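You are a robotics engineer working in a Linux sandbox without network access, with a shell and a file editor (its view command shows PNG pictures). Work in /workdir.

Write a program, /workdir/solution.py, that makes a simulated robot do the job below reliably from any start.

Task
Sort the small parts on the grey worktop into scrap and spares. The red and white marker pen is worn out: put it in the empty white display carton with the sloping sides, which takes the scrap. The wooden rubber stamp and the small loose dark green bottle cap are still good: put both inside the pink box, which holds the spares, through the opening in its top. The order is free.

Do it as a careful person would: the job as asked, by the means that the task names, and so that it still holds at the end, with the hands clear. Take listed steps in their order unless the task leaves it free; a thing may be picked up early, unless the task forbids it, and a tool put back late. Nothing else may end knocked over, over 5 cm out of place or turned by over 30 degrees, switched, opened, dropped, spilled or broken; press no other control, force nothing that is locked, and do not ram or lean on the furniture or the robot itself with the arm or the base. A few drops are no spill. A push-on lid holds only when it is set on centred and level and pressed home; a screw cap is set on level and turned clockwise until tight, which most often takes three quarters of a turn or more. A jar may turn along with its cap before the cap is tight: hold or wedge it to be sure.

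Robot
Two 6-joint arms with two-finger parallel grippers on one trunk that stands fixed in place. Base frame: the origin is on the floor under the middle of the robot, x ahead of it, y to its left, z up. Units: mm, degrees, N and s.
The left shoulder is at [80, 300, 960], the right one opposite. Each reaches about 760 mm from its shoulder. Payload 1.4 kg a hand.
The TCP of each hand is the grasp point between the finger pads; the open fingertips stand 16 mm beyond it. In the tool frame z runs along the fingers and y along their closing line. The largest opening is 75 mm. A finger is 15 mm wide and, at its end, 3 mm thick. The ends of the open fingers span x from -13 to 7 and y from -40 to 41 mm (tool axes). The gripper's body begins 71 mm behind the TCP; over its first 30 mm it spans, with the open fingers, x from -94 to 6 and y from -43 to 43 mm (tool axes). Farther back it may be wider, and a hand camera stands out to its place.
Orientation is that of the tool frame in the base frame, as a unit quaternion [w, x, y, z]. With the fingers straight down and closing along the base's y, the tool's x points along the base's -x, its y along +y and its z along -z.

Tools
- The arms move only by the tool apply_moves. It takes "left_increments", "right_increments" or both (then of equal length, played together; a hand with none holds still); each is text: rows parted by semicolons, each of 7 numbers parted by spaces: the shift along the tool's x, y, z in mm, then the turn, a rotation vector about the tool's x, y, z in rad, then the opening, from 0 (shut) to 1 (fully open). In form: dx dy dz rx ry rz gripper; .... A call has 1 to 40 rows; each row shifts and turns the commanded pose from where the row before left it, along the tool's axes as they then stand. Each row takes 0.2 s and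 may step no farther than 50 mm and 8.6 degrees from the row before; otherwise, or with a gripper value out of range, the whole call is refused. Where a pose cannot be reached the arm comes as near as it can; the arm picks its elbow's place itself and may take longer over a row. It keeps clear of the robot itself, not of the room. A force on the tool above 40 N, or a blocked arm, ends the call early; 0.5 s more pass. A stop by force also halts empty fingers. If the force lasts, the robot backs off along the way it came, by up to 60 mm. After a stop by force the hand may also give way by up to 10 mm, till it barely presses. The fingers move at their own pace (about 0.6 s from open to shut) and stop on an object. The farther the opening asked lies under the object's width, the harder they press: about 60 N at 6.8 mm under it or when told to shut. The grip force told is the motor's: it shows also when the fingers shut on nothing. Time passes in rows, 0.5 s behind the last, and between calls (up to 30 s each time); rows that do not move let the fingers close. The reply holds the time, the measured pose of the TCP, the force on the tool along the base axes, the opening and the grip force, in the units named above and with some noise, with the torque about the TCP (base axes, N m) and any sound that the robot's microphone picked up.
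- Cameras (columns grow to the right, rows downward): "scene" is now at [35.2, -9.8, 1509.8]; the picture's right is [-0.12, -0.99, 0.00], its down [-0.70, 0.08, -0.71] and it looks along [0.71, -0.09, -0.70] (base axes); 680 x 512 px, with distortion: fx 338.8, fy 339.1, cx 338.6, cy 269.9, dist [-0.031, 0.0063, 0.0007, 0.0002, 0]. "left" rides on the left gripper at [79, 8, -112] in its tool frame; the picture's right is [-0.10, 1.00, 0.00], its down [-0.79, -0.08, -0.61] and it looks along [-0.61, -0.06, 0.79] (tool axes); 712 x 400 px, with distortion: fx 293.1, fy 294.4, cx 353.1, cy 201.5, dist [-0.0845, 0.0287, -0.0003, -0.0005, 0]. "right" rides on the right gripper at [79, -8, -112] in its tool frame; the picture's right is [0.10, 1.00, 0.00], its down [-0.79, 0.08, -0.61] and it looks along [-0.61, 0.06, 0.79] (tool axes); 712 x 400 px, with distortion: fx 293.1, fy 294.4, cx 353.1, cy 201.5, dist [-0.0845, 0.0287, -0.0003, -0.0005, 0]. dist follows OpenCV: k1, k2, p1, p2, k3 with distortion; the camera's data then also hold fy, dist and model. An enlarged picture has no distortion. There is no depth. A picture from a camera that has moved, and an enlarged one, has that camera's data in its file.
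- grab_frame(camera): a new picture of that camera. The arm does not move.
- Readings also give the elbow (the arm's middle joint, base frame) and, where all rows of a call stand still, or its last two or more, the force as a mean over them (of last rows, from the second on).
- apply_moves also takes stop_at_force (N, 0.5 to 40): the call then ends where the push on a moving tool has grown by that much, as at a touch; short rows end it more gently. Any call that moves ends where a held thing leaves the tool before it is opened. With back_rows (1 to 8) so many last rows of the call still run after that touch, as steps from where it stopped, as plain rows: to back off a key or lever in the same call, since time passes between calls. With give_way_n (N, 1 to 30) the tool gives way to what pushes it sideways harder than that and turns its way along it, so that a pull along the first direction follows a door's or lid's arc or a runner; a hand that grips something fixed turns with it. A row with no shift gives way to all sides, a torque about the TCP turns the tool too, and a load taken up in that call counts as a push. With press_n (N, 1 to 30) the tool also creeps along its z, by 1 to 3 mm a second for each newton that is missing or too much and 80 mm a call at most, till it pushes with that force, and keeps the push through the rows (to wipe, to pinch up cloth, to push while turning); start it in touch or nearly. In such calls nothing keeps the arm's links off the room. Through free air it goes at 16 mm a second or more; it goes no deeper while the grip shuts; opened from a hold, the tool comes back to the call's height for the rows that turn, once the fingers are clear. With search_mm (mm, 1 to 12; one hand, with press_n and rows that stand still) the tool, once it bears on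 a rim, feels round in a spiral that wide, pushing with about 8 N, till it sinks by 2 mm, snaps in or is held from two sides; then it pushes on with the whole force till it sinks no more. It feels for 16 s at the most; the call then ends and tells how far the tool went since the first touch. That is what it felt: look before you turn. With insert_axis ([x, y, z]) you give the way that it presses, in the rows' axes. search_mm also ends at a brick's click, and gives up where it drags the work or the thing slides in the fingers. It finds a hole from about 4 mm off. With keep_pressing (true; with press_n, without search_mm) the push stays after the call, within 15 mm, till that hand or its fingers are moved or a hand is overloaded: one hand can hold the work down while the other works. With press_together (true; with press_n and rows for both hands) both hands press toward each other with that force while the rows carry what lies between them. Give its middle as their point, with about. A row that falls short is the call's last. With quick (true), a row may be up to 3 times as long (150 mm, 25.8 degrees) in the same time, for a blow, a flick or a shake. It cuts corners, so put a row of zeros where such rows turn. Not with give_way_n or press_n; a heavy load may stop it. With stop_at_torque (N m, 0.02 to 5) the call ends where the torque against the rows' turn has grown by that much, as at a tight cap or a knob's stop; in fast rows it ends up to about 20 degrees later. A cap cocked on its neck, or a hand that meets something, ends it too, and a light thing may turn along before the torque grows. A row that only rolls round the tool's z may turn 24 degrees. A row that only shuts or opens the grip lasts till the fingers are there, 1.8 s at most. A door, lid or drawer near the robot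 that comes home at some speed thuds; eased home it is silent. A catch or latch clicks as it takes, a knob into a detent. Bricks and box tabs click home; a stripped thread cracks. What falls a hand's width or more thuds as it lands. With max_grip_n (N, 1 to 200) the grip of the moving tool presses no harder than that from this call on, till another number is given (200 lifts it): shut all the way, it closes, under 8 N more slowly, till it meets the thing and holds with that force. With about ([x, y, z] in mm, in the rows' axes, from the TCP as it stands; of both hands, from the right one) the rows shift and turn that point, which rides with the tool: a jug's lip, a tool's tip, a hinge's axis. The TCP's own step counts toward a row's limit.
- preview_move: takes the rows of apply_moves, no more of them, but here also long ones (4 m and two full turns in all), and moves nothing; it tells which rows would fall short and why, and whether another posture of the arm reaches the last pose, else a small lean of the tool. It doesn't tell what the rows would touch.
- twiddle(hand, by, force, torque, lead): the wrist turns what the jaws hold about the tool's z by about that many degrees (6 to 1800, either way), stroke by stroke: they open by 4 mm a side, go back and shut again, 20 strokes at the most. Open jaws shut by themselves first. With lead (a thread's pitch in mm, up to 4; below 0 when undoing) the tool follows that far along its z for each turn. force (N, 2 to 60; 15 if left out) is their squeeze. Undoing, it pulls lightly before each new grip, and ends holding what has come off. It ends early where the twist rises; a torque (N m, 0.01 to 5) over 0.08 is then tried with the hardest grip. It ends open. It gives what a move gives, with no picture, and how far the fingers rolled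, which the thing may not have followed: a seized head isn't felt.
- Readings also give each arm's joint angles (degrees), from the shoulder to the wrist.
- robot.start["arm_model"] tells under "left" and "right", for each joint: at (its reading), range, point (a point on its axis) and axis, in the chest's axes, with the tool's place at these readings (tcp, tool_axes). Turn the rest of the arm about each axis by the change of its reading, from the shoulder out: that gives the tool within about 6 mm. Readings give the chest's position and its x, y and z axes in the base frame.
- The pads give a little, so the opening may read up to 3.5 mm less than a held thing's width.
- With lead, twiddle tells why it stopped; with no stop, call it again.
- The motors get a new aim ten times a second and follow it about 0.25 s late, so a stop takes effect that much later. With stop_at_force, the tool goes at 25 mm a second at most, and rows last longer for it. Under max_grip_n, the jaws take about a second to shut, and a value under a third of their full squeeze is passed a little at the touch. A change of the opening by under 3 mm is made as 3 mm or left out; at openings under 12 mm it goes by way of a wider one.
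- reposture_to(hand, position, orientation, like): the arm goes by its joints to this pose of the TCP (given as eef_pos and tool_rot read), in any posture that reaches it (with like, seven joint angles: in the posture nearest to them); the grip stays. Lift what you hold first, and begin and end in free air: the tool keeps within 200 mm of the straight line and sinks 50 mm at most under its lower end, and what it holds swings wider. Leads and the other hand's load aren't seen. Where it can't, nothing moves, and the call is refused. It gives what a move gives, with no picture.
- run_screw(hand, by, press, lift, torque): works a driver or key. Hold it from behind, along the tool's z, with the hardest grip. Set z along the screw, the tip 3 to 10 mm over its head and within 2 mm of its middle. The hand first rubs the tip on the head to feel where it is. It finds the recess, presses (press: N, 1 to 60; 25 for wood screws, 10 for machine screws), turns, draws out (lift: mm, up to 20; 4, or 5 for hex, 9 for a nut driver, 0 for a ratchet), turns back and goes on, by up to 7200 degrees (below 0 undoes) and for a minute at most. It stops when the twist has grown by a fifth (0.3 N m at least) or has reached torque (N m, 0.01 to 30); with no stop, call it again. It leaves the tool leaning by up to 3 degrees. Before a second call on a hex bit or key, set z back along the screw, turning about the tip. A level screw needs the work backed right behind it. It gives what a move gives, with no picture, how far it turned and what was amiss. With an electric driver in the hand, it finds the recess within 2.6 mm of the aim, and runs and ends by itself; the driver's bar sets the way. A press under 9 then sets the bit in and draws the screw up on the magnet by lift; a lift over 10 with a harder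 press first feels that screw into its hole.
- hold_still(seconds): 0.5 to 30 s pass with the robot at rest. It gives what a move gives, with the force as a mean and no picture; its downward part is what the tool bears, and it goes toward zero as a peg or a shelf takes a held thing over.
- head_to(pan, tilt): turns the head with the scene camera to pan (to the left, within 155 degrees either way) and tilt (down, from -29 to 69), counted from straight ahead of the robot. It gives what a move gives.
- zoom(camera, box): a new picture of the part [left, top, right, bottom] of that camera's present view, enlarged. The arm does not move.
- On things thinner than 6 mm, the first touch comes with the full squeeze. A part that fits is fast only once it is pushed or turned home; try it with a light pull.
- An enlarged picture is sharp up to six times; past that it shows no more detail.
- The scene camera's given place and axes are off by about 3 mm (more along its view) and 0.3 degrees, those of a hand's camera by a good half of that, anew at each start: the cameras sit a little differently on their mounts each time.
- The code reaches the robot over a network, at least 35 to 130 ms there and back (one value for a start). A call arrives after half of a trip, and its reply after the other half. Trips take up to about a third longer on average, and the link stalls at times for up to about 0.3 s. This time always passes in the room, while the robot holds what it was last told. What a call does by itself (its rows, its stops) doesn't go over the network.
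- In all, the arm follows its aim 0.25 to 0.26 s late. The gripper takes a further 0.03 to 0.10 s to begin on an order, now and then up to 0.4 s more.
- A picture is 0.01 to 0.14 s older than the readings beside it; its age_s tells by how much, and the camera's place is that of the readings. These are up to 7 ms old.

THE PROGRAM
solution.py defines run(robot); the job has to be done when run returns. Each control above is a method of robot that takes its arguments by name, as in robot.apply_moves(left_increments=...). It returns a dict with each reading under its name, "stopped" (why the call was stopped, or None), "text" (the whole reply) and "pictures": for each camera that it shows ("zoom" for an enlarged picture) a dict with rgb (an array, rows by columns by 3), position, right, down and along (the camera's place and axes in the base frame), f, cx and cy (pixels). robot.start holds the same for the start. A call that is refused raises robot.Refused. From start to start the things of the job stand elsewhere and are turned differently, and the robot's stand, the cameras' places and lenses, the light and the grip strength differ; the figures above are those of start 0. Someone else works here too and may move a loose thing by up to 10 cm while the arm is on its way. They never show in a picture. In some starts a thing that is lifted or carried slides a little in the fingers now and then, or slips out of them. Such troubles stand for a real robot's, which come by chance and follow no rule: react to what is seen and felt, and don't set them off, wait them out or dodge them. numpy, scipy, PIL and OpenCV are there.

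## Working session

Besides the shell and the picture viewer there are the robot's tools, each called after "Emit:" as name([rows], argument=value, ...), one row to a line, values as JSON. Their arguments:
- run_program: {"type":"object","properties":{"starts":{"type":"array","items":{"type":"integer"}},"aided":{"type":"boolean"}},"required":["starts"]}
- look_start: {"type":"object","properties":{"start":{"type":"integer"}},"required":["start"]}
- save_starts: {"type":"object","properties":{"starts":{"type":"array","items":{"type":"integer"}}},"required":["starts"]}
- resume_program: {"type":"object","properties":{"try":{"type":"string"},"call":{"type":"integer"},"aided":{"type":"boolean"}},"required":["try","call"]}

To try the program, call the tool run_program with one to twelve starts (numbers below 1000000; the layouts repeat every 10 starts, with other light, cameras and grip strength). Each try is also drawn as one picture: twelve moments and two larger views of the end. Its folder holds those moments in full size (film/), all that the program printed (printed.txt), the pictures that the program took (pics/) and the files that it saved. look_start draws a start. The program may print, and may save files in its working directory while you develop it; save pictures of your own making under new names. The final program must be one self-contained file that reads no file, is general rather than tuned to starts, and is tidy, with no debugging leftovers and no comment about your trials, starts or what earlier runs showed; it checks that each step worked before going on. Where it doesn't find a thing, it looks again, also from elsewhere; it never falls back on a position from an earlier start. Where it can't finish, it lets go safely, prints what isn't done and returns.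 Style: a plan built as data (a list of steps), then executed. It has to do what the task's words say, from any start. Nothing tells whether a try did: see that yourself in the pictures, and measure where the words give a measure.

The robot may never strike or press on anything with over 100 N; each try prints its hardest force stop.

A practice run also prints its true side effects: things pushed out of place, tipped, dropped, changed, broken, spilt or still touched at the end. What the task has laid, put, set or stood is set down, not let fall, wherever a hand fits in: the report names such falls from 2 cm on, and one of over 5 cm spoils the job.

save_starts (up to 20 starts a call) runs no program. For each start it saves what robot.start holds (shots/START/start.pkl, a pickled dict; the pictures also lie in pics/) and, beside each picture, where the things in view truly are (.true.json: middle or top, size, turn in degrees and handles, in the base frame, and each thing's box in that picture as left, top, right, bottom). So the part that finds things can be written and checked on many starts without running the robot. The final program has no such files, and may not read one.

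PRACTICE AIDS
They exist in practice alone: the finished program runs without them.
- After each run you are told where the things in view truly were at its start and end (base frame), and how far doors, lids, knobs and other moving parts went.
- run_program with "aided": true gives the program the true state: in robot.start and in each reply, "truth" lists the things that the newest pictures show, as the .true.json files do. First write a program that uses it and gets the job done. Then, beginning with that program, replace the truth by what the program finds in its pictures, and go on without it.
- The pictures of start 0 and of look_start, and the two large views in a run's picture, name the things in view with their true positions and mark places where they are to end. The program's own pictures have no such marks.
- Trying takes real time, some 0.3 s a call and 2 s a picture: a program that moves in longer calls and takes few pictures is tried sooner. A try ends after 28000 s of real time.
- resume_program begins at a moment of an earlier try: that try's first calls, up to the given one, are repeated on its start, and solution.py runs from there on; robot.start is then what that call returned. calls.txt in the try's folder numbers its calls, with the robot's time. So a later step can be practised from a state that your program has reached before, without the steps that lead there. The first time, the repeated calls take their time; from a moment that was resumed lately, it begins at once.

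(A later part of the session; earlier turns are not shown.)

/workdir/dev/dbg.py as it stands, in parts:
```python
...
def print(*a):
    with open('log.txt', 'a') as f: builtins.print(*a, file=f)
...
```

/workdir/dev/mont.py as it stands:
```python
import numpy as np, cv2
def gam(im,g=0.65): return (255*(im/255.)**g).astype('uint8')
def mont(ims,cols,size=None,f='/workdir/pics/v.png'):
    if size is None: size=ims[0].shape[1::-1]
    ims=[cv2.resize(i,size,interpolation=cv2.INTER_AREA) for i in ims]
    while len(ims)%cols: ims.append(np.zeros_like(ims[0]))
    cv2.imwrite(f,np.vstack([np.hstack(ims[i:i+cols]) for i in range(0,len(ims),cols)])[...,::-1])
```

Emit:
run_program(starts=[40,41,42,43,44,45,46,47,48,49,51,53])

```text
start 40: the program ran to its end; ended at 259 s after 141 calls; force stops 0; side effects: none; picture: runs/011_start40/film.png
truly, at the start (base frame, mm): rubber stamp middle [438.0, 158.0, 909.0], turned -127.0 degrees; pink sweets box middle [608.0, 73.0, 897.0], turned 104.0 degrees; marker pen middle [433.0, -86.0, 879.0], turned -148.0 degrees; display carton middle [616.0, -218.0, 917.0], turned -83.0 degrees; lid middle [450.0, -226.0, 884.0], turned -90.0 degrees; sponge middle [445.0, 605.0, 956.0]; spray bottle middle [530.0, 510.0, 1075.0], turned 10.0 degrees; spray bottle trigger middle [494.0, 504.0, 1165.0], turned to -0.0 degrees (shut 0.0, open 20.0); microfibre cloth middle [611.0, -562.0, 873.0], its own corners [[434.0, -404.0, 873.0], [455.0, -727.0, 874.0], [777.0, -713.0, 873.0], [757.0, -391.0, 875.0]], 100% lying open; cleaning cupboard drawer middle [587.0, -561.0, 740.0], slid to 0.0 (shut 0.0, open 445.0); top side unit drawer middle [587.0, -10.0, 744.0], slid to 0.0 (shut 0.0, open 445.0)
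truly, at the end (base frame, mm): rubber stamp middle [619.0, 96.0, 913.0], turned -166.0 degrees; pink sweets box middle [608.0, 73.0, 897.0], turned 104.0 degrees; marker pen middle [620.0, -218.0, 883.0], turned -173.0 degrees; display carton middle [616.0, -218.0, 917.0], turned -83.0 degrees; lid middle [573.0, 78.0, 888.0], turned -25.0 degrees; sponge middle [445.0, 605.0, 956.0]; spray bottle trigger middle [494.0, 504.0, 1165.0], turned to -0.0 degrees (shut 0.0, open 20.0); spray bottle middle [530.0, 510.0, 1075.0], turned 10.0 degrees
truly, parts that move: spray bottle trigger turns from 0 (shut) to 20 (open) degrees: -0 at the start, -0 to -0 on the way, -0 at the end; cleaning cupboard drawer slides from 0 (shut) to 445 (open) mm: 0 at the start, 0 to 0 on the way, 0 at the end; top side unit drawer slides from 0 (shut) to 445 (open) mm: 0 at the start, 0 to 0 on the way, 0 at the end; second side unit drawer slides from 0 (shut) to 445 (open) mm: 0 at the start, 0 to 0 on the way, 0 at the end; barcode scanner trigger turns from 0 (shut) to 12 (open) degrees: -0 at the start, -0 to -0 on the way, -0 at the end

start 41: the program ran to its end; ended at 241 s after 118 calls; force stops 0; side effects: none; picture: runs/011_start41/film.png
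truly, at the start (base frame, mm): rubber stamp middle [549.0, 198.0, 909.0], turned 76.0 degrees; pink sweets box middle [653.0, 51.0, 897.0], turned -93.0 degrees; marker pen middle [466.0, -153.0, 879.0], turned 23.0 degrees; display carton middle [642.0, -214.0, 917.0], turned 29.0 degrees; lid middle [500.0, -239.0, 884.0], turned -90.0 degrees; spray bottle middle [580.0, 510.0, 1075.0], turned 10.0 degrees; microfibre cloth middle [661.0, -562.0, 873.0], its own corners [[484.0, -404.0, 873.0], [505.0, -727.0, 874.0], [827.0, -713.0, 873.0], [807.0, -391.0, 875.0]], 100% lying open; spray bottle trigger middle [544.0, 504.0, 1165.0], turned to -0.0 degrees (shut 0.0, open 20.0); cleaning cupboard drawer middle [637.0, -561.0, 740.0], slid to 0.0 (shut 0.0, open 445.0); top side unit drawer middle [637.0, -10.0, 744.0], slid to 0.0 (shut 0.0, open 445.0); shampoo bottle middle [730.0, 493.0, 1030.0], turned 58.0 degrees; ink pad middle [850.0, -219.0, 878.0], turned -90.0 degrees; barcode scanner trigger middle [797.0, 125.0, 995.0], turned to -0.0 degrees (shut 0.0, open 12.0)
truly, at the end (base frame, mm): rubber stamp middle [666.0, 31.0, 913.0], turned 8.0 degrees; pink sweets box middle [653.0, 51.0, 897.0], turned -93.0 degrees; marker pen middle [656.0, -236.0, 882.0], turned -25.0 degrees; display carton middle [642.0, -214.0, 917.0], turned 29.0 degrees; lid middle [617.0, 41.0, 886.0], turned -96.0 degrees; sponge middle [495.0, 605.0, 956.0]; spray bottle trigger middle [544.0, 504.0, 1165.0], turned to -0.0 degrees (shut 0.0, open 20.0); spray bottle middle [580.0, 510.0, 1075.0], turned 10.0 degrees
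truly, parts that move: spray bottle trigger turns from 0 (shut) to 20 (open) degrees: -0 at the start, -0 to -0 on the way, -0 at the end; cleaning cupboard drawer slides from 0 (shut) to 445 (open) mm: 0 at the start, 0 to 0 on the way, 0 at the end; top side unit drawer slides from 0 (shut) to 445 (open) mm: 0 at the start, 0 to 0 on the way, 0 at the end; barcode scanner trigger turns from 0 (shut) to 12 (open) degrees: -0 at the start, -0 to -0 on the way, -0 at the end; second side unit drawer slides from 0 (shut) to 445 (open) mm: 0 at the start, 0 to 0 on the way, 0 at the end

start 42: the program ran to its end; ended at 228 s after 128 calls; force stops 0; side effects: none; picture: runs/011_start42/film.png
truly, at the start (base frame, mm): rubber stamp middle [516.0, 201.0, 909.0], turned -93.0 degrees; pink sweets box middle [627.0, 32.0, 897.0], turned -93.0 degrees; marker pen middle [461.0, -3.0, 879.0], turned 1.0 degrees; display carton middle [580.0, -184.0, 917.0], turned -175.0 degrees; lid middle [450.0, -242.0, 884.0], turned -90.0 degrees; sponge middle [445.0, 605.0, 956.0]; spray bottle middle [530.0, 510.0, 1075.0], turned 10.0 degrees; spray bottle trigger middle [494.0, 504.0, 1165.0], turned to -0.0 degrees (shut 0.0, open 20.0); microfibre cloth middle [611.0, -562.0, 873.0], its own corners [[434.0, -404.0, 873.0], [455.0, -727.0, 874.0], [777.0, -713.0, 873.0], [757.0, -391.0, 875.0]], 100% lying open; cleaning cupboard drawer middle [587.0, -561.0, 740.0], slid to 0.0 (shut 0.0, open 445.0); top side unit drawer middle [587.0, -10.0, 744.0], slid to 0.0 (shut 0.0, open 445.0)
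truly, at the end (base frame, mm): rubber stamp middle [641.0, 5.0, 913.0], turned 178.0 degrees; pink sweets box middle [627.0, 32.0, 897.0], turned -93.0 degrees; marker pen middle [592.0, -174.0, 882.0], turned -60.0 degrees; display carton middle [580.0, -184.0, 917.0], turned -175.0 degrees; lid middle [596.0, 24.0, 888.0], turned -97.0 degrees; sponge middle [445.0, 605.0, 956.0]; spray bottle trigger middle [494.0, 504.0, 1165.0], turned to -0.0 degrees (shut 0.0, open 20.0); spray bottle middle [530.0, 510.0, 1075.0], turned 10.0 degrees
truly, parts that move: spray bottle trigger turns from 0 (shut) to 20 (open) degrees: -0 at the start, -0 to -0 on the way, -0 at the end; cleaning cupboard drawer slides from 0 (shut) to 445 (open) mm: 0 at the start, 0 to 0 on the way, 0 at the end; top side unit drawer slides from 0 (shut) to 445 (open) mm: 0 at the start, 0 to 0 on the way, 0 at the end; barcode scanner trigger turns from 0 (shut) to 12 (open) degrees: -0 at the start, -0 to -0 on the way, -0 at the end; second side unit drawer slides from 0 (shut) to 445 (open) mm: 0 at the start, 0 to 0 on the way, 0 at the end; third side unit drawer slides from 0 (shut) to 445 (open) mm: 0 at the start, 0 to 0 on the way, 0 at the end

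start 43: the program ran to its end; ended at 277 s after 153 calls; force stops 0; side effects: none; picture: runs/011_start43/film.png
truly, at the start (base frame, mm): rubber stamp middle [548.0, 110.0, 909.0], turned -16.0 degrees; pink sweets box middle [690.0, 43.0, 897.0], turned 93.0 degrees; marker pen middle [516.0, -170.0, 879.0], turned 43.0 degrees; display carton middle [656.0, -279.0, 917.0], turned -4.0 degrees; lid middle [500.0, -310.0, 884.0], turned -90.0 degrees; spray bottle middle [580.0, 460.0, 1075.0], turned 10.0 degrees; spray bottle trigger middle [544.0, 454.0, 1165.0], turned to -0.0 degrees (shut 0.0, open 20.0); top side unit drawer middle [637.0, -60.0, 744.0], slid to 0.0 (shut 0.0, open 445.0); microfibre cloth middle [661.0, -612.0, 873.0], its own corners [[484.0, -454.0, 873.0], [505.0, -777.0, 874.0], [827.0, -763.0, 873.0], [807.0, -441.0, 875.0]], 100% lying open; cleaning cupboard drawer middle [637.0, -611.0, 740.0], slid to 0.0 (shut 0.0, open 445.0); shampoo bottle middle [759.0, 480.0, 1030.0], turned -161.0 degrees; ink pad middle [850.0, -290.0, 878.0], turned -90.0 degrees; second side unit drawer middle [637.0, -60.0, 609.0], slid to 0.0 (shut 0.0, open 445.0)
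truly, at the end (base frame, mm): rubber stamp middle [705.0, 66.0, 913.0], turned -9.0 degrees; pink sweets box middle [690.0, 43.0, 897.0], turned 93.0 degrees; marker pen middle [666.0, -297.0, 883.0], turned -58.0 degrees; display carton middle [656.0, -279.0, 917.0], turned -4.0 degrees; lid middle [675.0, -13.0, 886.0], turned -71.0 degrees; sponge middle [495.0, 555.0, 956.0]; spray bottle trigger middle [544.0, 454.0, 1165.0], turned to -0.0 degrees (shut 0.0, open 20.0); spray bottle middle [580.0, 460.0, 1075.0], turned 10.0 degrees
truly, parts that move: spray bottle trigger turns from 0 (shut) to 20 (open) degrees: -0 at the start, -0 to -0 on the way, -0 at the end; top side unit drawer slides from 0 (shut) to 445 (open) mm: 0 at the start, 0 to 0 on the way, 0 at the end; cleaning cupboard drawer slides from 0 (shut) to 445 (open) mm: 0 at the start, 0 to 0 on the way, 0 at the end; second side unit drawer slides from 0 (shut) to 445 (open) mm: 0 at the start, 0 to 0 on the way, 0 at the end; barcode scanner trigger turns from 0 (shut) to 12 (open) degrees: -0 at the start, -0 to -0 on the way, -0 at the end; third side unit drawer slides from 0 (shut) to 445 (open) mm: 0 at the start, 0 to 0 on the way, 0 at the end

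start 44: the program ran to its end; ended at 214 s after 120 calls; force stops 0; side effects: none; picture: runs/011_start44/film.png
truly, at the start (base frame, mm): rubber stamp middle [444.0, -61.0, 909.0], turned 166.0 degrees; pink sweets box middle [577.0, 36.0, 897.0], turned 167.0 degrees; marker pen middle [473.0, -193.0, 879.0], turned -12.0 degrees; display carton middle [655.0, -176.0, 917.0], turned 158.0 degrees; lid middle [500.0, -273.0, 884.0], turned -90.0 degrees; spray bottle middle [580.0, 510.0, 1075.0], turned 10.0 degrees; microfibre cloth middle [661.0, -562.0, 873.0], its own corners [[484.0, -404.0, 873.0], [505.0, -727.0, 874.0], [827.0, -713.0, 873.0], [807.0, -391.0, 875.0]], 100% lying open; spray bottle trigger middle [544.0, 504.0, 1165.0], turned to -0.0 degrees (shut 0.0, open 20.0); cleaning cupboard drawer middle [637.0, -561.0, 740.0], slid to 0.0 (shut 0.0, open 445.0); shampoo bottle middle [692.0, 533.0, 1030.0], turned -14.0 degrees; top side unit drawer middle [637.0, -10.0, 744.0], slid to 0.0 (shut 0.0, open 445.0); ink pad middle [850.0, -253.0, 878.0], turned -90.0 degrees
truly, at the end (base frame, mm): rubber stamp middle [558.0, 58.0, 913.0], turned -113.0 degrees; pink sweets box middle [577.0, 36.0, 897.0], turned 167.0 degrees; marker pen middle [672.0, -164.0, 881.0], turned 31.0 degrees; display carton middle [655.0, -176.0, 917.0], turned 158.0 degrees; lid middle [567.0, 10.0, 886.0], turned -158.0 degrees; sponge middle [495.0, 605.0, 956.0]; spray bottle trigger middle [544.0, 504.0, 1165.0], turned to -0.0 degrees (shut 0.0, open 20.0); spray bottle middle [580.0, 510.0, 1075.0], turned 10.0 degrees
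truly, parts that move: spray bottle trigger turns from 0 (shut) to 20 (open) degrees: -0 at the start, -0 to -0 on the way, -0 at the end; cleaning cupboard drawer slides from 0 (shut) to 445 (open) mm: 0 at the start, 0 to 0 on the way, 0 at the end; top side unit drawer slides from 0 (shut) to 445 (open) mm: 0 at the start, 0 to 0 on the way, 0 at the end; second side unit drawer slides from 0 (shut) to 445 (open) mm: 0 at the start, 0 to 0 on the way, 0 at the end; barcode scanner trigger turns from 0 (shut) to 12 (open) degrees: -0 at the start, -0 to -0 on the way, -0 at the end

start 45: the program ran to its end; ended at 231 s after 128 calls; force stops 0; side effects: none; picture: runs/011_start45/film.png
truly, at the start (base frame, mm): rubber stamp middle [527.0, 287.0, 909.0], turned -82.0 degrees; pink sweets box middle [655.0, 232.0, 897.0], turned -12.0 degrees; marker pen middle [451.0, 39.0, 879.0], turned 119.0 degrees; display carton middle [653.0, 38.0, 917.0], turned -72.0 degrees; lid middle [500.0, -70.0, 884.0], turned -90.0 degrees; sponge middle [495.0, 655.0, 956.0]; microfibre cloth middle [661.0, -512.0, 873.0], its own corners [[484.0, -354.0, 873.0], [505.0, -677.0, 874.0], [827.0, -663.0, 873.0], [807.0, -341.0, 875.0]], 100% lying open; cleaning cupboard drawer middle [637.0, -511.0, 740.0], slid to 0.0 (shut 0.0, open 445.0); spray bottle middle [580.0, 560.0, 1075.0], turned 10.0 degrees; spray bottle trigger middle [544.0, 554.0, 1165.0], turned to -0.0 degrees (shut 0.0, open 20.0); top side unit drawer middle [637.0, 40.0, 744.0], slid to 0.0 (shut 0.0, open 445.0)
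truly, at the end (base frame, mm): rubber stamp middle [678.0, 244.0, 913.0], turned -92.0 degrees; pink sweets box middle [655.0, 232.0, 897.0], turned -12.0 degrees; marker pen middle [641.0, 38.0, 881.0], turned -144.0 degrees; display carton middle [653.0, 38.0, 917.0], turned -72.0 degrees; lid middle [678.0, 200.0, 888.0], turned -71.0 degrees; sponge middle [495.0, 655.0, 956.0]; spray bottle trigger middle [544.0, 554.0, 1165.0], turned to -0.0 degrees (shut 0.0, open 20.0); spray bottle middle [580.0, 560.0, 1075.0], turned 10.0 degrees
truly, parts that move: cleaning cupboard drawer slides from 0 (shut) to 445 (open) mm: 0 at the start, 0 to 0 on the way, 0 at the end; spray bottle trigger turns from 0 (shut) to 20 (open) degrees: -0 at the start, -0 to -0 on the way, -0 at the end; top side unit drawer slides from 0 (shut) to 445 (open) mm: 0 at the start, 0 to 0 on the way, 0 at the end; second side unit drawer slides from 0 (shut) to 445 (open) mm: 0 at the start, 0 to 0 on the way, 0 at the end; barcode scanner trigger turns from 0 (shut) to 12 (open) degrees: -0 at the start, -0 to -0 on the way, -0 at the end; third side unit drawer slides from 0 (shut) to 445 (open) mm: 0 at the start, 0 to 0 on the way, 0 at the end

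start 46: the program ran to its end; ended at 327 s after 162 calls; force stops 0; side effects: none; picture: runs/011_start46/film.png
truly, at the start (base frame, mm): rubber stamp middle [453.0, 268.0, 909.0], turned -70.0 degrees; pink sweets box middle [605.0, 269.0, 897.0], turned 105.0 degrees; marker pen middle [541.0, 59.0, 879.0], turned -75.0 degrees; display carton middle [660.0, 13.0, 917.0], turned 0.0 degrees; lid middle [500.0, -67.0, 884.0], turned -90.0 degrees; microfibre cloth middle [661.0, -512.0, 873.0], its own corners [[484.0, -354.0, 873.0], [505.0, -677.0, 874.0], [827.0, -663.0, 873.0], [807.0, -341.0, 875.0]], 100% lying open; cleaning cupboard drawer middle [637.0, -511.0, 740.0], slid to 0.0 (shut 0.0, open 445.0); spray bottle middle [580.0, 560.0, 1075.0], turned 10.0 degrees; sponge middle [495.0, 655.0, 956.0]; top side unit drawer middle [637.0, 40.0, 744.0], slid to 0.0 (shut 0.0, open 445.0); spray bottle trigger middle [544.0, 554.0, 1165.0], turned to -0.0 degrees (shut 0.0, open 20.0)
truly, at the end (base frame, mm): rubber stamp middle [614.0, 294.0, 913.0], turned -154.0 degrees; pink sweets box middle [605.0, 269.0, 897.0], turned 104.0 degrees; marker pen middle [636.0, -5.0, 881.0], turned -107.0 degrees; display carton middle [660.0, 13.0, 917.0], turned 0.0 degrees; lid middle [566.0, 277.0, 888.0], turned -28.0 degrees; sponge middle [495.0, 655.0, 956.0]; spray bottle trigger middle [544.0, 554.0, 1165.0], turned to -0.0 degrees (shut 0.0, open 20.0); spray bottle middle [580.0, 560.0, 1075.0], turned 10.0 degrees
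truly, parts that move: cleaning cupboard drawer slides from 0 (shut) to 445 (open) mm: 0 at the start, 0 to 0 on the way, 0 at the end; top side unit drawer slides from 0 (shut) to 445 (open) mm: 0 at the start, 0 to 0 on the way, 0 at the end; spray bottle trigger turns from 0 (shut) to 20 (open) degrees: -0 at the start, -0 to -0 on the way, -0 at the end; barcode scanner trigger turns from 0 (shut) to 12 (open) degrees: -0 at the start, -0 to -0 on the way, -0 at the end; second side unit drawer slides from 0 (shut) to 445 (open) mm: 0 at the start, 0 to 0 on the way, 0 at the end; third side unit drawer slides from 0 (shut) to 445 (open) mm: 0 at the start, 0 to 0 on the way, 0 at the end

start 47: the program ran to its end; ended at 321 s after 157 calls; force stops 0; side effects: none; picture: runs/011_start47/film.png
truly, at the start (base frame, mm): rubber stamp middle [511.0, 265.0, 909.0], turned -63.0 degrees; pink sweets box middle [581.0, 102.0, 897.0], turned 126.0 degrees; marker pen middle [451.0, 171.0, 879.0], turned 98.0 degrees; display carton middle [645.0, -123.0, 917.0], turned 75.0 degrees; lid middle [500.0, -126.0, 884.0], turned -90.0 degrees; sponge middle [495.0, 605.0, 956.0]; spray bottle middle [580.0, 510.0, 1075.0], turned 10.0 degrees; spray bottle trigger middle [544.0, 504.0, 1165.0], turned to -0.0 degrees (shut 0.0, open 20.0); microfibre cloth middle [661.0, -562.0, 873.0], its own corners [[484.0, -404.0, 873.0], [505.0, -727.0, 874.0], [827.0, -713.0, 873.0], [807.0, -391.0, 875.0]], 100% lying open; cleaning cupboard drawer middle [637.0, -561.0, 740.0], slid to 0.0 (shut 0.0, open 445.0); top side unit drawer middle [637.0, -10.0, 744.0], slid to 0.0 (shut 0.0, open 445.0)
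truly, at the end (base frame, mm): rubber stamp middle [582.0, 128.0, 913.0], turned -134.0 degrees; pink sweets box middle [581.0, 102.0, 897.0], turned 126.0 degrees; marker pen middle [641.0, -110.0, 882.0], turned 159.0 degrees; display carton middle [645.0, -123.0, 917.0], turned 75.0 degrees; lid middle [544.0, 95.0, 888.0], turned -98.0 degrees; sponge middle [495.0, 605.0, 956.0]; spray bottle trigger middle [544.0, 504.0, 1165.0], turned to -0.0 degrees (shut 0.0, open 20.0); spray bottle middle [580.0, 510.0, 1075.0], turned 10.0 degrees
truly, parts that move: spray bottle trigger turns from 0 (shut) to 20 (open) degrees: -0 at the start, -0 to -0 on the way, -0 at the end; cleaning cupboard drawer slides from 0 (shut) to 445 (open) mm: 0 at the start, 0 to 0 on the way, 0 at the end; top side unit drawer slides from 0 (shut) to 445 (open) mm: 0 at the start, 0 to 0 on the way, 0 at the end; barcode scanner trigger turns from 0 (shut) to 12 (open) degrees: -0 at the start, -0 to -0 on the way, -0 at the end; second side unit drawer slides from 0 (shut) to 445 (open) mm: 0 at the start, 0 to 0 on the way, 0 at the end; third side unit drawer slides from 0 (shut) to 445 (open) mm: 0 at the start, 0 to 0 on the way, 0 at the end

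start 48: the program ran to its end; ended at 222 s after 132 calls; force stops 0; side effects: none; picture: runs/011_start48/film.png
truly, at the start (base frame, mm): rubber stamp middle [449.0, 132.0, 909.0], turned -104.0 degrees; pink sweets box middle [585.0, 85.0, 897.0], turned 36.0 degrees; marker pen middle [457.0, -25.0, 879.0], turned -95.0 degrees; display carton middle [599.0, -169.0, 917.0], turned -4.0 degrees; lid middle [450.0, -228.0, 884.0], turned -90.0 degrees; microfibre cloth middle [611.0, -512.0, 873.0], its own corners [[434.0, -354.0, 873.0], [455.0, -677.0, 874.0], [777.0, -663.0, 873.0], [757.0, -341.0, 875.0]], 100% lying open; cleaning cupboard drawer middle [587.0, -511.0, 740.0], slid to 0.0 (shut 0.0, open 445.0); spray bottle middle [530.0, 560.0, 1075.0], turned 10.0 degrees; top side unit drawer middle [587.0, 40.0, 744.0], slid to 0.0 (shut 0.0, open 445.0)
truly, at the end (base frame, mm): rubber stamp middle [611.0, 85.0, 913.0], turned -64.0 degrees; pink sweets box middle [585.0, 85.0, 897.0], turned 36.0 degrees; marker pen middle [619.0, -171.0, 882.0], turned -106.0 degrees; display carton middle [594.0, -167.0, 917.0], turned -4.0 degrees; lid middle [581.0, 131.0, 888.0], turned -84.0 degrees; spray bottle trigger middle [494.0, 554.0, 1165.0], turned to -0.0 degrees (shut 0.0, open 20.0); sponge middle [445.0, 655.0, 956.0]; spray bottle middle [530.0, 560.0, 1075.0], turned 10.0 degrees; microfibre cloth middle [611.0, -512.0, 873.0], its own corners [[434.0, -354.0, 873.0], [455.0, -677.0, 874.0], [777.0, -663.0, 873.0], [757.0, -341.0, 875.0]], 100% lying open
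truly, parts that move: cleaning cupboard drawer slides from 0 (shut) to 445 (open) mm: 0 at the start, 0 to 0 on the way, 0 at the end; top side unit drawer slides from 0 (shut) to 445 (open) mm: 0 at the start, 0 to 0 on the way, 0 at the end; spray bottle trigger turns from 0 (shut) to 20 (open) degrees: -0 at the start, -0 to -0 on the way, -0 at the end; barcode scanner trigger turns from 0 (shut) to 12 (open) degrees: -0 at the start, -0 to -0 on the way, -0 at the end; second side unit drawer slides from 0 (shut) to 445 (open) mm: 0 at the start, 0 to 0 on the way, 0 at the end; third side unit drawer slides from 0 (shut) to 445 (open) mm: 0 at the start, 0 to 0 on the way, 0 at the end

start 49: the program ran to its end; ended at 216 s after 117 calls; force stops 0; side effects: none; picture: runs/011_start49/film.png
truly, at the start (base frame, mm): rubber stamp middle [406.0, 147.0, 909.0], turned 153.0 degrees; pink sweets box middle [589.0, 156.0, 897.0], turned -32.0 degrees; marker pen middle [482.0, -30.0, 879.0], turned 87.0 degrees; display carton middle [608.0, -202.0, 917.0], turned 69.0 degrees; lid middle [450.0, -223.0, 884.0], turned -90.0 degrees; spray bottle middle [530.0, 510.0, 1075.0], turned 10.0 degrees; sponge middle [445.0, 605.0, 956.0]; spray bottle trigger middle [494.0, 504.0, 1165.0], turned to -0.0 degrees (shut 0.0, open 20.0); microfibre cloth middle [611.0, -562.0, 873.0], its own corners [[434.0, -404.0, 873.0], [455.0, -727.0, 874.0], [777.0, -713.0, 873.0], [757.0, -391.0, 875.0]], 100% lying open; cleaning cupboard drawer middle [587.0, -561.0, 740.0], slid to 0.0 (shut 0.0, open 445.0); top side unit drawer middle [587.0, -10.0, 744.0], slid to 0.0 (shut 0.0, open 445.0)
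truly, at the end (base frame, mm): rubber stamp middle [607.0, 160.0, 913.0], turned -133.0 degrees; pink sweets box middle [589.0, 156.0, 897.0], turned -32.0 degrees; marker pen middle [625.0, -197.0, 882.0], turned -3.0 degrees; display carton middle [608.0, -202.0, 917.0], turned 69.0 degrees; lid middle [581.0, 121.0, 888.0], turned -72.0 degrees; sponge middle [445.0, 605.0, 956.0]; spray bottle trigger middle [494.0, 504.0, 1165.0], turned to -0.0 degrees (shut 0.0, open 20.0); spray bottle middle [530.0, 510.0, 1075.0], turned 10.0 degrees
truly, parts that move: spray bottle trigger turns from 0 (shut) to 20 (open) degrees: -0 at the start, -0 to -0 on the way, -0 at the end; cleaning cupboard drawer slides from 0 (shut) to 445 (open) mm: 0 at the start, 0 to 0 on the way, 0 at the end; top side unit drawer slides from 0 (shut) to 445 (open) mm: 0 at the start, 0 to 0 on the way, 0 at the end; barcode scanner trigger turns from 0 (shut) to 12 (open) degrees: -0 at the start, -0 to -0 on the way, -0 at the end; second side unit drawer slides from 0 (shut) to 445 (open) mm: 0 at the start, 0 to 0 on the way, 0 at the end; third side unit drawer slides from 0 (shut) to 445 (open) mm: 0 at the start, 0 to 0 on the way, 0 at the end

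start 51: the program ran to its end; ended at 256 s after 127 calls; force stops 0; side effects: none; picture: runs/011_start51/film.png
truly, at the start (base frame, mm): rubber stamp middle [549.0, 198.0, 909.0], turned 76.0 degrees; pink sweets box middle [653.0, 51.0, 897.0], turned -93.0 degrees; marker pen middle [466.0, -153.0, 879.0], turned 23.0 degrees; display carton middle [642.0, -214.0, 917.0], turned 29.0 degrees; lid middle [500.0, -239.0, 884.0], turned -90.0 degrees; spray bottle middle [580.0, 510.0, 1075.0], turned 10.0 degrees; microfibre cloth middle [661.0, -562.0, 873.0], its own corners [[484.0, -404.0, 873.0], [505.0, -727.0, 874.0], [827.0, -713.0, 873.0], [807.0, -391.0, 875.0]], 100% lying open; spray bottle trigger middle [544.0, 504.0, 1165.0], turned to -0.0 degrees (shut 0.0, open 20.0); cleaning cupboard drawer middle [637.0, -561.0, 740.0], slid to 0.0 (shut 0.0, open 445.0); top side unit drawer middle [637.0, -10.0, 744.0], slid to 0.0 (shut 0.0, open 445.0); shampoo bottle middle [730.0, 493.0, 1030.0], turned 58.0 degrees; ink pad middle [850.0, -219.0, 878.0], turned -90.0 degrees; barcode scanner trigger middle [797.0, 125.0, 995.0], turned to -0.0 degrees (shut 0.0, open 12.0)
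truly, at the end (base frame, mm): rubber stamp middle [666.0, 31.0, 913.0], turned 8.0 degrees; pink sweets box middle [653.0, 51.0, 897.0], turned -93.0 degrees; marker pen middle [672.0, -224.0, 887.0], turned -73.0 degrees; display carton middle [642.0, -214.0, 917.0], turned 30.0 degrees; sponge middle [495.0, 605.0, 956.0]; spray bottle trigger middle [544.0, 504.0, 1165.0], turned to -0.0 degrees (shut 0.0, open 20.0); spray bottle middle [580.0, 510.0, 1075.0], turned 10.0 degrees
truly, parts that move: spray bottle trigger turns from 0 (shut) to 20 (open) degrees: -0 at the start, -0 to -0 on the way, -0 at the end; cleaning cupboard drawer slides from 0 (shut) to 445 (open) mm: 0 at the start, 0 to 0 on the way, 0 at the end; top side unit drawer slides from 0 (shut) to 445 (open) mm: 0 at the start, 0 to 0 on the way, 0 at the end; barcode scanner trigger turns from 0 (shut) to 12 (open) degrees: -0 at the start, -0 to -0 on the way, -0 at the end; second side unit drawer slides from 0 (shut) to 445 (open) mm: 0 at the start, 0 to 0 on the way, 0 at the end; third side unit drawer slides from 0 (shut) to 445 (open) mm: 0 at the start, 0 to 0 on the way, 0 at the end

start 53: the program ran to its end; ended at 338 s after 189 calls; force stops 0; side effects: none; picture: runs/011_start53/film.png
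truly, at the start (base frame, mm): rubber stamp middle [548.0, 110.0, 909.0], turned -16.0 degrees; pink sweets box middle [690.0, 43.0, 897.0], turned 93.0 degrees; marker pen middle [516.0, -170.0, 879.0], turned 43.0 degrees; display carton middle [656.0, -279.0, 917.0], turned -4.0 degrees; lid middle [500.0, -310.0, 884.0], turned -90.0 degrees; spray bottle middle [580.0, 460.0, 1075.0], turned 10.0 degrees; spray bottle trigger middle [544.0, 454.0, 1165.0], turned to -0.0 degrees (shut 0.0, open 20.0); top side unit drawer middle [637.0, -60.0, 744.0], slid to 0.0 (shut 0.0, open 445.0); microfibre cloth middle [661.0, -612.0, 873.0], its own corners [[484.0, -454.0, 873.0], [505.0, -777.0, 874.0], [827.0, -763.0, 873.0], [807.0, -441.0, 875.0]], 100% lying open; cleaning cupboard drawer middle [637.0, -611.0, 740.0], slid to 0.0 (shut 0.0, open 445.0); shampoo bottle middle [759.0, 480.0, 1030.0], turned -161.0 degrees; ink pad middle [850.0, -290.0, 878.0], turned -90.0 degrees; second side unit drawer middle [637.0, -60.0, 609.0], slid to 0.0 (shut 0.0, open 445.0)
truly, at the end (base frame, mm): rubber stamp middle [707.0, 65.0, 913.0], turned -7.0 degrees; pink sweets box middle [689.0, 43.0, 897.0], turned 92.0 degrees; marker pen middle [667.0, -297.0, 883.0], turned -58.0 degrees; display carton middle [656.0, -279.0, 917.0], turned -4.0 degrees; lid middle [648.0, 45.0, 886.0], turned -80.0 degrees; sponge middle [495.0, 555.0, 956.0]; spray bottle trigger middle [544.0, 454.0, 1165.0], turned to -0.0 degrees (shut 0.0, open 20.0); spray bottle middle [580.0, 460.0, 1075.0], turned 10.0 degrees
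truly, parts that move: spray bottle trigger turns from 0 (shut) to 20 (open) degrees: -0 at the start, -0 to -0 on the way, -0 at the end; top side unit drawer slides from 0 (shut) to 445 (open) mm: 0 at the start, 0 to 0 on the way, 0 at the end; cleaning cupboard drawer slides from 0 (shut) to 445 (open) mm: 0 at the start, 0 to 0 on the way, 0 at the end; second side unit drawer slides from 0 (shut) to 445 (open) mm: 0 at the start, 0 to 0 on the way, 0 at the end; barcode scanner trigger turns from 0 (shut) to 12 (open) degrees: -0 at the start, -0 to -0 on the way, -0 at the end; third side unit drawer slides from 0 (shut) to 445 (open) mm: 0 at the start, 0 to 0 on the way, 0 at the end
```

```bash
cd /workdir; python3 dev/s.py 011
```

```text
011_start40 
   pen r c1.1: L1FAIL(pen 0.09/188 c0.09) <<the marker pen is not where it was>> 
   pen r c1.2: miss[-2.4, -0.4, -0.8] w15.6 low2.4 
   stamp l c2.4: w30.0 low3.4 
   cap l c17.9: miss[-0.8, -0.4, -3.8] w23.2 L19[load 0.88/59 [ 1. 0.2 -1.8 -0.1 -5.5 0.1]] low17.9
011_start41 
   pen r c13.3: w15.6 miss[-0.4, 0.1, 2.1] low11.9 carton=1.38 
   stamp l c4.4: w29.9 low3.5 carton=1.37 
   cap r c32.9: w23.1 L20[load 0.95/55 [ 1.2 -0. -1.8 -0. -5. 0.1]] L21[load 0.95/55 [ 1.2 -0. -1.8 -0. -5. 0.1]] low24.9 carton=1.39
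011_start42 
   pen r c6.7: miss[0.2, 1.3, 4.5] w15.8 low6.1 
   stamp l c4.7: w30.0 miss[0.1, 0.3, 5.8] low5.6 
   cap r c21.1: w23.1 miss[-1.0, -0.6, -2.4] low20.2 cap=1.57
011_start43 
   pen r c6.8: w15.8 low12.0 
   stamp l c3.7: w30.4 low8.9 
   cap r>None c37.5: w23.1 low-0.1 
   cap l c20.7: w23.1 L27[load 0.46/44 [ 5.7 -0.2 4.8 -0.3 -6.3 0.4]] L28FAIL(box 0.11/176 c0.82) L28[load 0.46/44 [ 5.7 -0.2 4.8 -0.3 -6.3 0.4]] low21.2
011_start44 
   pen r c13.6: w19.2 low9.3 
   stamp l c2.7: w30.0 L13[load 0.71/157 [ 0.1 -0.2 -1.5 -1.4 4.4 1.1]] L14[load 0.71/157 [ 0.1 -0.2 -1.5 -1.4 4.4 1.1]] low2.8 
   cap r c13.1: w22.9 low19.5 cap=1.42
011_start45 
   pen l c6.7: w15.7 L5[load 0.99/92 [ 1.6 -0.6 -4.4 0.1 -0.4 -0.1]] miss[-1.6, 0.7, -3.1] miss[0.6, -0.4, 3.0] low0.2 
   stamp l c2.0: w29.9 miss[1.7, -0.5, 3.0] low3.9 
   cap l c12.5: w22.9 low19.5 cap=1.37
011_start46 
   pen l c27.4: L2FAIL(pen 0.34/146 c-0.16) <<the marker pen is not where it was>> 
   pen l c26.0: w19.0 <<STOP call 39 stopped in row 8 (left hand): the held thing left the tool; the commanded pose is now the measured one>> <<the left arm was stopped: stopped in row 8 (left hand): the held thing left the tool; the commanded pose is now the measured one>> <<the marker pen has slipped out>> 
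   pen r c19.0: w15.7 low13.0 
   stamp l c3.8: w30.0 low4.4 box=1.58 
   cap l c11.4: miss[2.0, -1.6, 4.1] w22.7 low20.9 box=1.58
011_start47 
   pen l>None c29.4: w15.9 miss[0.5, -1.0, 4.5] low-0.6 
   pen r c12.1: w15.9 low15.6 carton=1.35 
   stamp l c2.5: w30.2 low3.6 carton=1.36 
   cap l c10.2: w22.9 low17.8
011_start48 
   pen r c4.2: L2(pen 0.59/179 c0.87) w15.7 L5(car 0.59/206 c0.55) low1.2 
   stamp l c2.3: w30.1 L12[load 0.68/156 [-6.2 -0.2 -6.5 -0.8 -2.8 -0.7]] low3.1 
   cap l c13.2: w23.2 miss[-0.1, 0.2, -3.5] low17.8
011_start49 
   pen r c8.3: w15.6 L4(car 0.51/194 c0.69) L4[load 0.92/98 [ 3.1 0.8 -7.8 -0.4 1.6 -0.1]] L5[load 0.64/97 [ 0. -0.2 -1. 0.1 0.4 -0. ]] L6FAIL(car 0.40/23 c0.69) L6[load 0.64/97 [ 0. -0.2 -1. 0.1 0.4 -0. ]] low5.5 
   stamp l c2.9: w30.0 low3.1 
   cap l c11.8: w23.0 low18.4
011_start51 
   pen r c11.1: w15.8 L7FAIL(car 0.41/30 c0.08) low15.6 <<the marker pen is not where it was put>> 
   stamp l c4.4: w30.0 low3.1 
   cap r c28.6: w22.8 low21.3
011_start53 
   pen r c7.5: w16.0 miss[0.0, -0.5, -3.9] low17.9 
   stamp l c4.0: w30.0 miss[0.0, -0.2, -2.9] miss[0.0, -0.8, -2.3] low13.2 
   cap r>None c39.4: w23.2 miss[0.5, 0.3, 2.1] low-0.8 
   cap l c22.7: <<the left hand does not get to its goal>> 
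   cap l c17.3: miss[0.3, -0.1, -2.5] miss[0.7, -0.9, -5.5] w22.8 miss[-0.0, 1.3, 6.3] miss[-3.9, 2.2, -7.3] low24.7
```

```bash
cd /workdir; sed -n '/STEP.*cap left/,$p' runs/011_start43/log.txt | cut -c1-260; echo; sed -n '1,16p' runs/011_start51/log.txt | cut -c1-260; python3 - <<'E'
import sys,cv2; sys.path.insert(0,'dev')
from mont import *
L=[('43',26),('43',27),('43',28),('51',5),('51',6),('51',7)]
mont([cv2.imread(f'runs/011_start{s}/look{k:02d}.jpg')[...,::-1] for s,k in L],2)
E
```

```text
STEP call 122 bottle cap left pink box cost 20.7
  look 22 left bottle cap True [489.   14.8 938.8] tilt 38 az -36 yz -1 step [ 0.3  6.5  6.7 -0.7  1.4 -0.2] box 0.73/158 c0.71 car 0.75/115 c0.17 sta 0.97/68 c0.80 cap 0.97/97 c0.81 
  look 23 left bottle cap True [503.8  -1.8 930.7] tilt 39 az -35 yz 0 step [ 0.   1.5 -0.1 -0.   0.2 -0.2] box 0.64/163 c0.71 car 0.52/116 c-0.01 sta 1.00/66 c0.81 cap 0.97/96 c0.84 
  creep miss [-0.4  0.7  0.2 -0.1  0.  -0.1] lag [-2.7  0.5 -7.7  0.7  0.4 -0.4] F [0.7, 0.3, 1.2]
  look 24 left bottle cap True [503.   -5.9 911.2] tilt 40 az -34 yz 0 step [-0.7  0.7  0.4  0.  -0.4 -0. ] box 0.71/158 c0.72 car 0.63/103 c0.19 sta 0.67/51 c0.84 cap 0.93/96 c0.59 
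  creep miss [-0.5  0.4 -1.   0.1 -0.  -0. ] lag [-0.9 -1.   4.4 -0.3 -0.3 -0.2] F [-0.8, 0.5, -0.8]
  look 25 left bottle cap True [502.5  -7.  897.2] tilt 40 az -35 yz 0 step [-0.9 -0.5 -1.1  0.1 -0.3 -0. ] box 0.78/153 c0.76 car 0.59/71 c0.19 sta 0.30/46 c0.79 cap 0.91/96 c0.68 
  took call 137 width 23.1 grip [-3.3  2.6 27.8] tilt 40 az -37 yz 0
  look 26 left pink box True [567.2  63.4 941.7] tilt 49 az -3 yz -6 step [ 0.2 -1.2 -1.6  2.6 -1.4  0.1] box 0.87/141 c0.71 car 0.60/55 c0.11 sta 0.62/13 c0.68 load 1.00/54 [ 0.9 -1.1 -0.7  0.6  0.5 -0.3]
  look 27 left pink box True [635.1  66.2 938.3] tilt 43 az -9 yz 3 step [ -9.    0.8 -25.   -0.2   3.1  -0.4] box 0.75/161 c0.78 car 0.68/54 c-0.09 sta 0.86/41 c0.32 load 0.46/44 [ 5.7 -0.2  4.8 -0.3 -6.3  0.4]
  creep miss [ 0.4 -0.3  1.1  0.1  0.   0. ] lag [ 0.8  1.9 13.9 -0.8 -1.1  0.2] F [3.5, -2.3, -0.6]
  look 28 left pink box False [640.6  65.4 933. ] tilt 48 az -14 yz -10 step [ 3.4 -0.2  2.5  0.2 -0.3  1. ] box 0.11/176 c0.82 car 0.25/44 c-0.01 sta 0.06/16 c-0.32 load 0.46/44 [ 5.7 -0.2  4.8 -0.3 -6.3  0.4]
  creep miss [-0.6 -0.4 -0.1  0.2  0.2 -0.1] lag [ 0.1  1.6 11.3 -0.6 -0.8  0.2] F [7.6, -3.2, 1.4]
  release: lowest 21.2 [641.7  65.6 920.4] tilt 48 az -14 yz -10
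  survey box [681.  47.] 93 1.70 | carton [ 649. -274.] -4 1.58 | stamp [699.  71.] -9 1.75 | cap [651.  60.] 33 0.82 | pen [ 656. -290.] -57 1.88 missing []

  survey box [644.  48.] -93 1.88 | carton [ 633. -217.] 29 1.61 | stamp [540. 195.] 75 1.91 | cap [ 490. -241.] -4 1.94 | pen [ 455. -154.] 23 1.92 missing []
STEP call 10 marker pen right white carton cost 11.1
  look 1 right marker pen True [ 426.1 -165.5  950.5] tilt 25 az 20 yz 2 step [-10.6  -1.6   2.    1.9   1.   -6.7] box 0.87/76 c0.93 car 0.59/158 c0.43 sta 0.93/186 c0.90 cap 1.00/97 c0.87 pen 0.88/189 c0.96 
  look 2 right marker pen True [ 437.9 -163.6  921.9] tilt 25 az 22 yz 0 step [-0.7 -0.8 -0.2 -0.1  0.   0. ] box 1.00/32 c0.78 car 0.73/109 c0.58 sta 0.97/182 c0.87 cap 1.00/97 c0.87 pen 0.87/188 c0.95 
  creep miss [ 0.4 -1.   0.5 -0.4 -0.2 -0.1] lag [-1.4  0.7 -5.7 -0.2  0.6  0.6] F [-0.2, -0.3, 1.8]
  look 3 right marker pen True [ 435.2 -161.2  902.4] tilt 24 az 24 yz 0 step [-0.3  0.4  0.   0.  -0.   0.1] box 1.00/22 c0.53 car 0.73/89 c0.39 sta 0.92/181 c0.85 cap 1.00/96 c0.85 pen 0.89/182 c0.85 
  creep miss [-0.3 -0.3 -0.2 -0.2  0.1 -0.1] lag [-1.2 -1.3 -5.2 -0.8  0.4 -0.1] F [-0.5, 0.8, 1.0]
  look 4 right marker pen True [ 435.5 -161.7  889.2] tilt 25 az 23 yz 0 step [-0.3  0.7 -0.1  0.1  0.   0. ] box 0.90/20 c0.52 car 0.76/74 c0.41 sta 0.89/182 c0.85 cap 0.99/96 c0.79 pen 0.88/180 c0.75 
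  took call 23 width 15.8 grip [-21.5   0.    9.1] tilt 25 az 0 yz 0
  look 5 right white carton True [ 630.3 -169.9 1003.2] tilt 41 az -21 yz 33 step [ 3.7 -0.1  2.5 -0.3 -1.3  1.3] car 0.83/200 c0.82 load 1.00/84 [-0.4  0.6  0.3 -0.2 -1.4  0. ]
  look 6 right white carton True [ 652.2 -203.3  987.8] tilt 42 az -23 yz 34 step [ 1.  -0.1  0.3  0.2 -0.  -0.1] car 0.68/211 c0.71 load 0.94/83 [-0.1 -0.   0.3  0.  -0.1 -0. ]
  creep miss [ 0.4 -0.8  1.2  0.2  0.1  0.1] lag [ 1.9 -0.8  9.1  0.2 -1.2 -0.2] F [7.9, 1.1, 1.4]
  look 7 right white carton False [ 651.9 -204.1  915.9] tilt 39 az -26 yz 30 step [ 0.2 -0.8  1.5  0.1 -0.   0. ] car 0.41/30 c0.08 load 0.94/83 [-0.1 -0.   0.3  0.  -0.1 -0. ]
  creep miss [-0.6 -0.9  0.6 -0.1  0.1  0.1] lag [-1.9 -1.1 -7.4  0.1  0.6  0.1] F [1.5, 0.6, 2.1]
  release: lowest 15.6 [ 653.6 -203.3  902.6] tilt 39 az -26 yz 30
  survey box [644.  48.] -93 1.87 | carton [ 634. -217.] 29 1.41 | stamp [540. 195.] 75 1.91 | cap [ 490. -241.] -7 1.94 | pen [ 669. -232.] -69 1.85 missing []
```

View /workdir/pics/v.png

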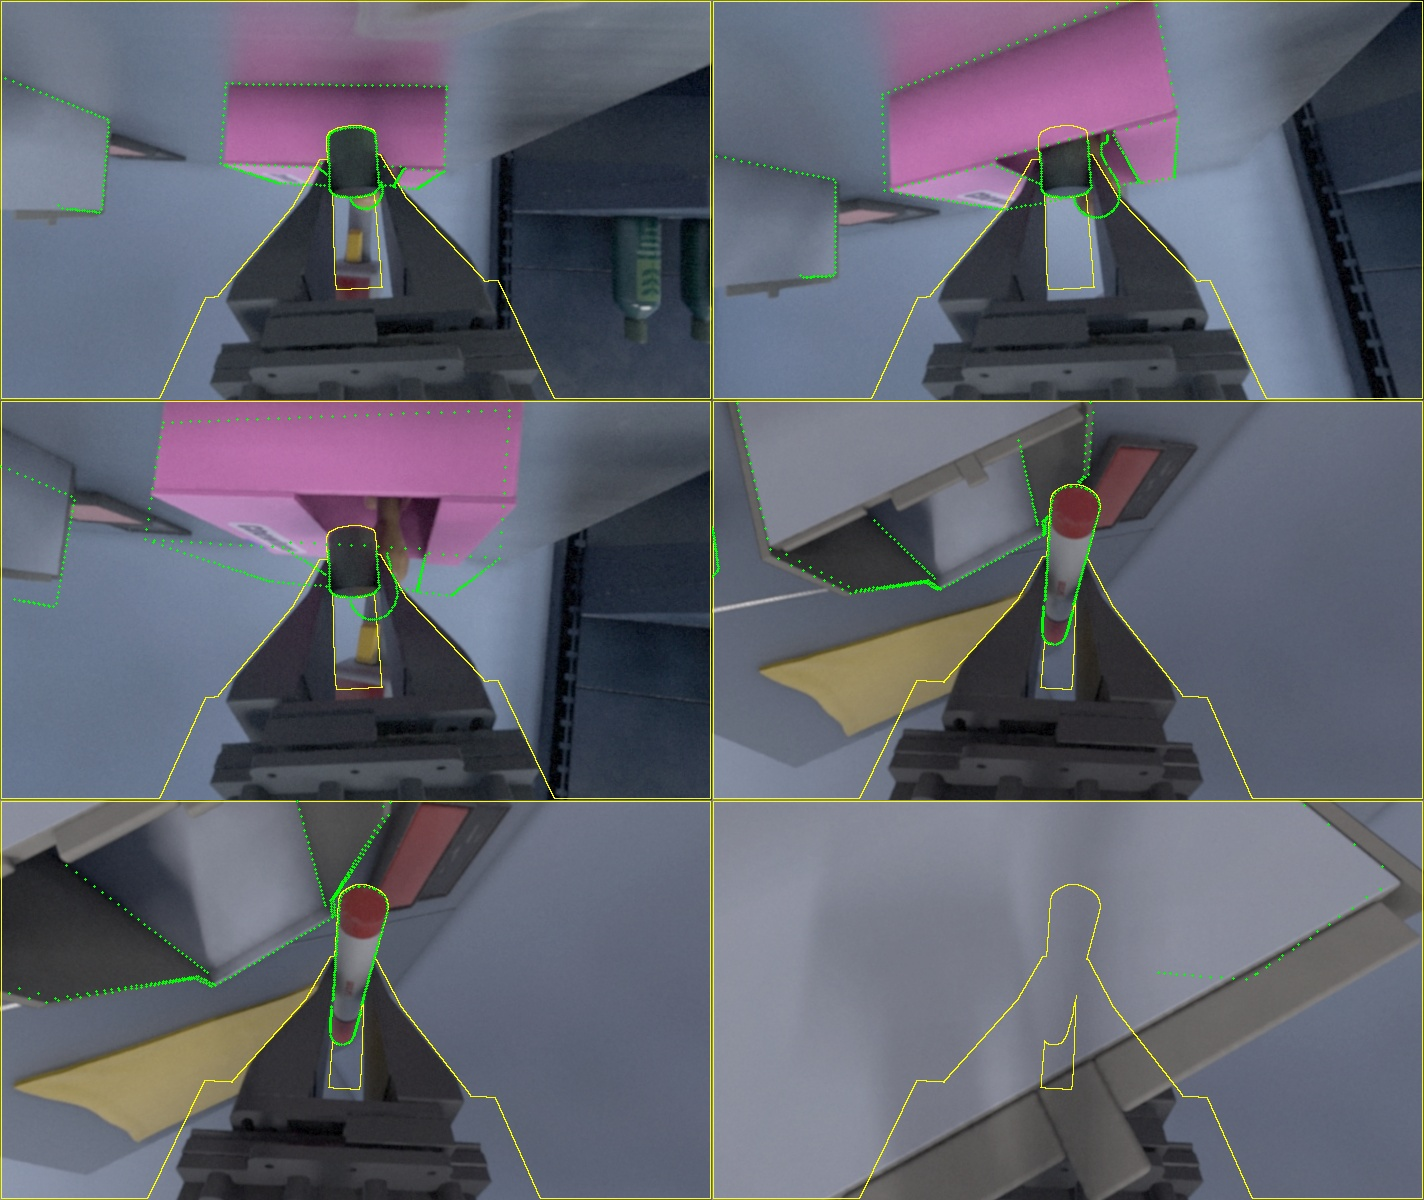

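```bash
cd /workdir; cat > dev/x2.py <<'E'
import pickle,sys,numpy as np
np.set_printoptions(suppress=True,precision=1,linewidth=200)
d=sys.argv[1]; t0,t1=map(float,sys.argv[2:4])
S=pickle.load(open(d+'/sent.pkl','rb')); L=pickle.load(open(d+'/looks.pkl','rb'))
ev=[(s[5],'send %s rows %d aim %s got %s %s'%(s[0],s[1],s[2],s[3],s[6])) for s in S]
for k,l in enumerate(L,1):
    p=l['reply']['pictures'][l['side']]; ev.append((l['reply']['time_s']+0.001,'look %d age %s pos %s along %s'%(k,p.get('age_s'),np.array(p['position']),np.round(p['along'],3).tolist())))
for t,e in sorted(ev):
    if t0<=t<=t1: print('%.2f'%t,e)
E
sed -n '136,150p' runs/011_start43/calls.txt; python3 dev/x2.py runs/011_start43 235 270; python3 -c "
import pickle
L=pickle.load(open('/workdir/runs/011_start43/looks.pkl','rb')); r=L[26]['reply']; print(r.keys(), r['text'], r['pictures']['left'].keys())"
```

```text
136 247.3 s grab_frame
137 251.4 s apply_moves
138 255.1 s apply_moves
139 255.2 s grab_frame
140 258.5 s apply_moves
141 258.6 s grab_frame
142 262.3 s apply_moves
143 263.3 s apply_moves
144 263.3 s grab_frame
145 265.4 s apply_moves
146 266.5 s apply_moves
147 268.5 s apply_moves
148 276.1 s apply_moves
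149 276.2 s zoom
150 276.3 s zoom
dict_keys(['stopped', 'text', 'taken', 'pictures']) taken dict_keys(['position', 'right', 'down', 'along', 'f', 'cx', 'cy', 'fy', 'dist', 'model', 'age_s', 'rgb'])Traceback (most recent call last):
  File "/workdir/dev/x2.py", line 7, in <module>
    p=l['reply']['pictures'][l['side']]; ev.append((l['reply']['time_s']+0.001,'look %d age %s pos %s along %s'%(k,p.get('age_s'),np.array(p['position']),np.round(p['along'],3).tolist())))
                                                    ~~~~~~~~~~^^^^^^^^^^
KeyError: 'time_s'
```

```bash
cd /workdir; cat > dev/x2.py <<'E'
import pickle,sys,numpy as np
np.set_printoptions(suppress=True,precision=1,linewidth=200)
d=sys.argv[1]; t0,t1=map(float,sys.argv[2:4])
S=pickle.load(open(d+'/sent.pkl','rb')); L=pickle.load(open(d+'/looks.pkl','rb'))
calls=[l.split() for l in open(d+'/calls.txt')]; T=[float(c[1]) for c in calls if c[3]=='grab_frame']
T=T[len(T)-len(L):]
ev=[(s[5],'send %s rows %d aim %s got %s %s'%(s[0],s[1],s[2],s[3],s[6])) for s in S]
for k,l in enumerate(L,1):
    p=l['reply']['pictures'][l['side']]; ev.append((T[k-1]+0.051,'look %d age %s pos %s along %s'%(k,p.get('age_s'),np.array(p['position']),np.round(p['along'],3).tolist())))
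for t,e in sorted(ev):
    if t0<=t<=t1: print('%.2f'%t,e)
E
python3 dev/x2.py runs/011_start43 245 270; ls runs/011_start43/pics | tail -20
```

```text
245.70 send left rows 2 aim [-35.7  33.3  86.6  14.3  -0.2  -0.4] got [-35.7  33.1  86.9  13.9  -0.   -0.4] {'stop_at_force': 22}
247.20 send left rows 5 aim [-35.8  32.4  86.6  14.3  -0.2  -0.4] got [-35.7  33.   86.6  14.2  -0.   -0.4] {'stop_at_force': 22}
247.35 look 25 age 0.029 pos [400.2  64.5 935.5] along [0.774, -0.624, -0.105]
251.40 send left rows 6 aim [-35.8  32.4  86.6  14.3  -0.2  -0.4] got [-35.7  33.   86.6  13.6  -0.1  -0.4] {'max_grip_n': 15}
255.10 send left rows 15 aim [-29.7  30.9  84.3  12.7  20.2 -27.1] got [-29.9  30.9  84.1  12.6  19.9 -27. ] {}
255.25 look 26 age 0.025 pos [432.7  54.6 961.2] along [0.999, -0.02, 0.043]
258.50 send left rows 10 aim [-24.9  55.   35.5  39.2  10.6  -7. ] got [-25.2  54.8  35.7  39.   10.9  -7.4] {}
258.65 look 27 age 0.051 pos [514.9  89.1 991.9] along [0.964, -0.265, -0.022]
262.30 send left rows 12 aim [-23.2  47.4  52.6  23.9   8.  -20.7] got [-23.5  48.8  52.1  24.4   8.3 -20.4] {'stop_at_force': 22}
263.30 send left rows 2 aim [-23.3  46.4  53.9  22.7   8.2 -20.8] got [-23.5  47.6  54.1  22.7   8.4 -20.5] {'stop_at_force': 22}
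263.35 look 28 age 0.043 pos [516.6  71.7 975.1] along [0.989, -0.134, 0.06]
265.40 send left rows 5 aim [-23.3  46.5  57.   19.7   8.2 -20.8] got [-23.5  47.6  57.   19.5   8.3 -20.6] {'stop_at_force': 22}
266.50 send left rows 2 aim [-23.3  46.5  57.   19.7   8.2 -20.8] got [-23.5  47.4  56.8  20.2   8.3 -20.8] {}
268.50 send left rows 7 aim [-23.3  48.3  43.6  31.3   8.2 -20.8] got [-23.4  48.2  43.2  31.4   8.3 -20.8] {}
156_left.json
156_left.png
161_left.json
161_left.png
165_left.json
165_left.png
167_left.json
167_left.png
170_left.json
170_left.png
176_zoom.json
176_zoom.png
177_zoom.json
177_zoom.png
178_zoom.json
178_zoom.png
179_zoom.json
179_zoom.png
180_zoom.json
180_zoom.png
```

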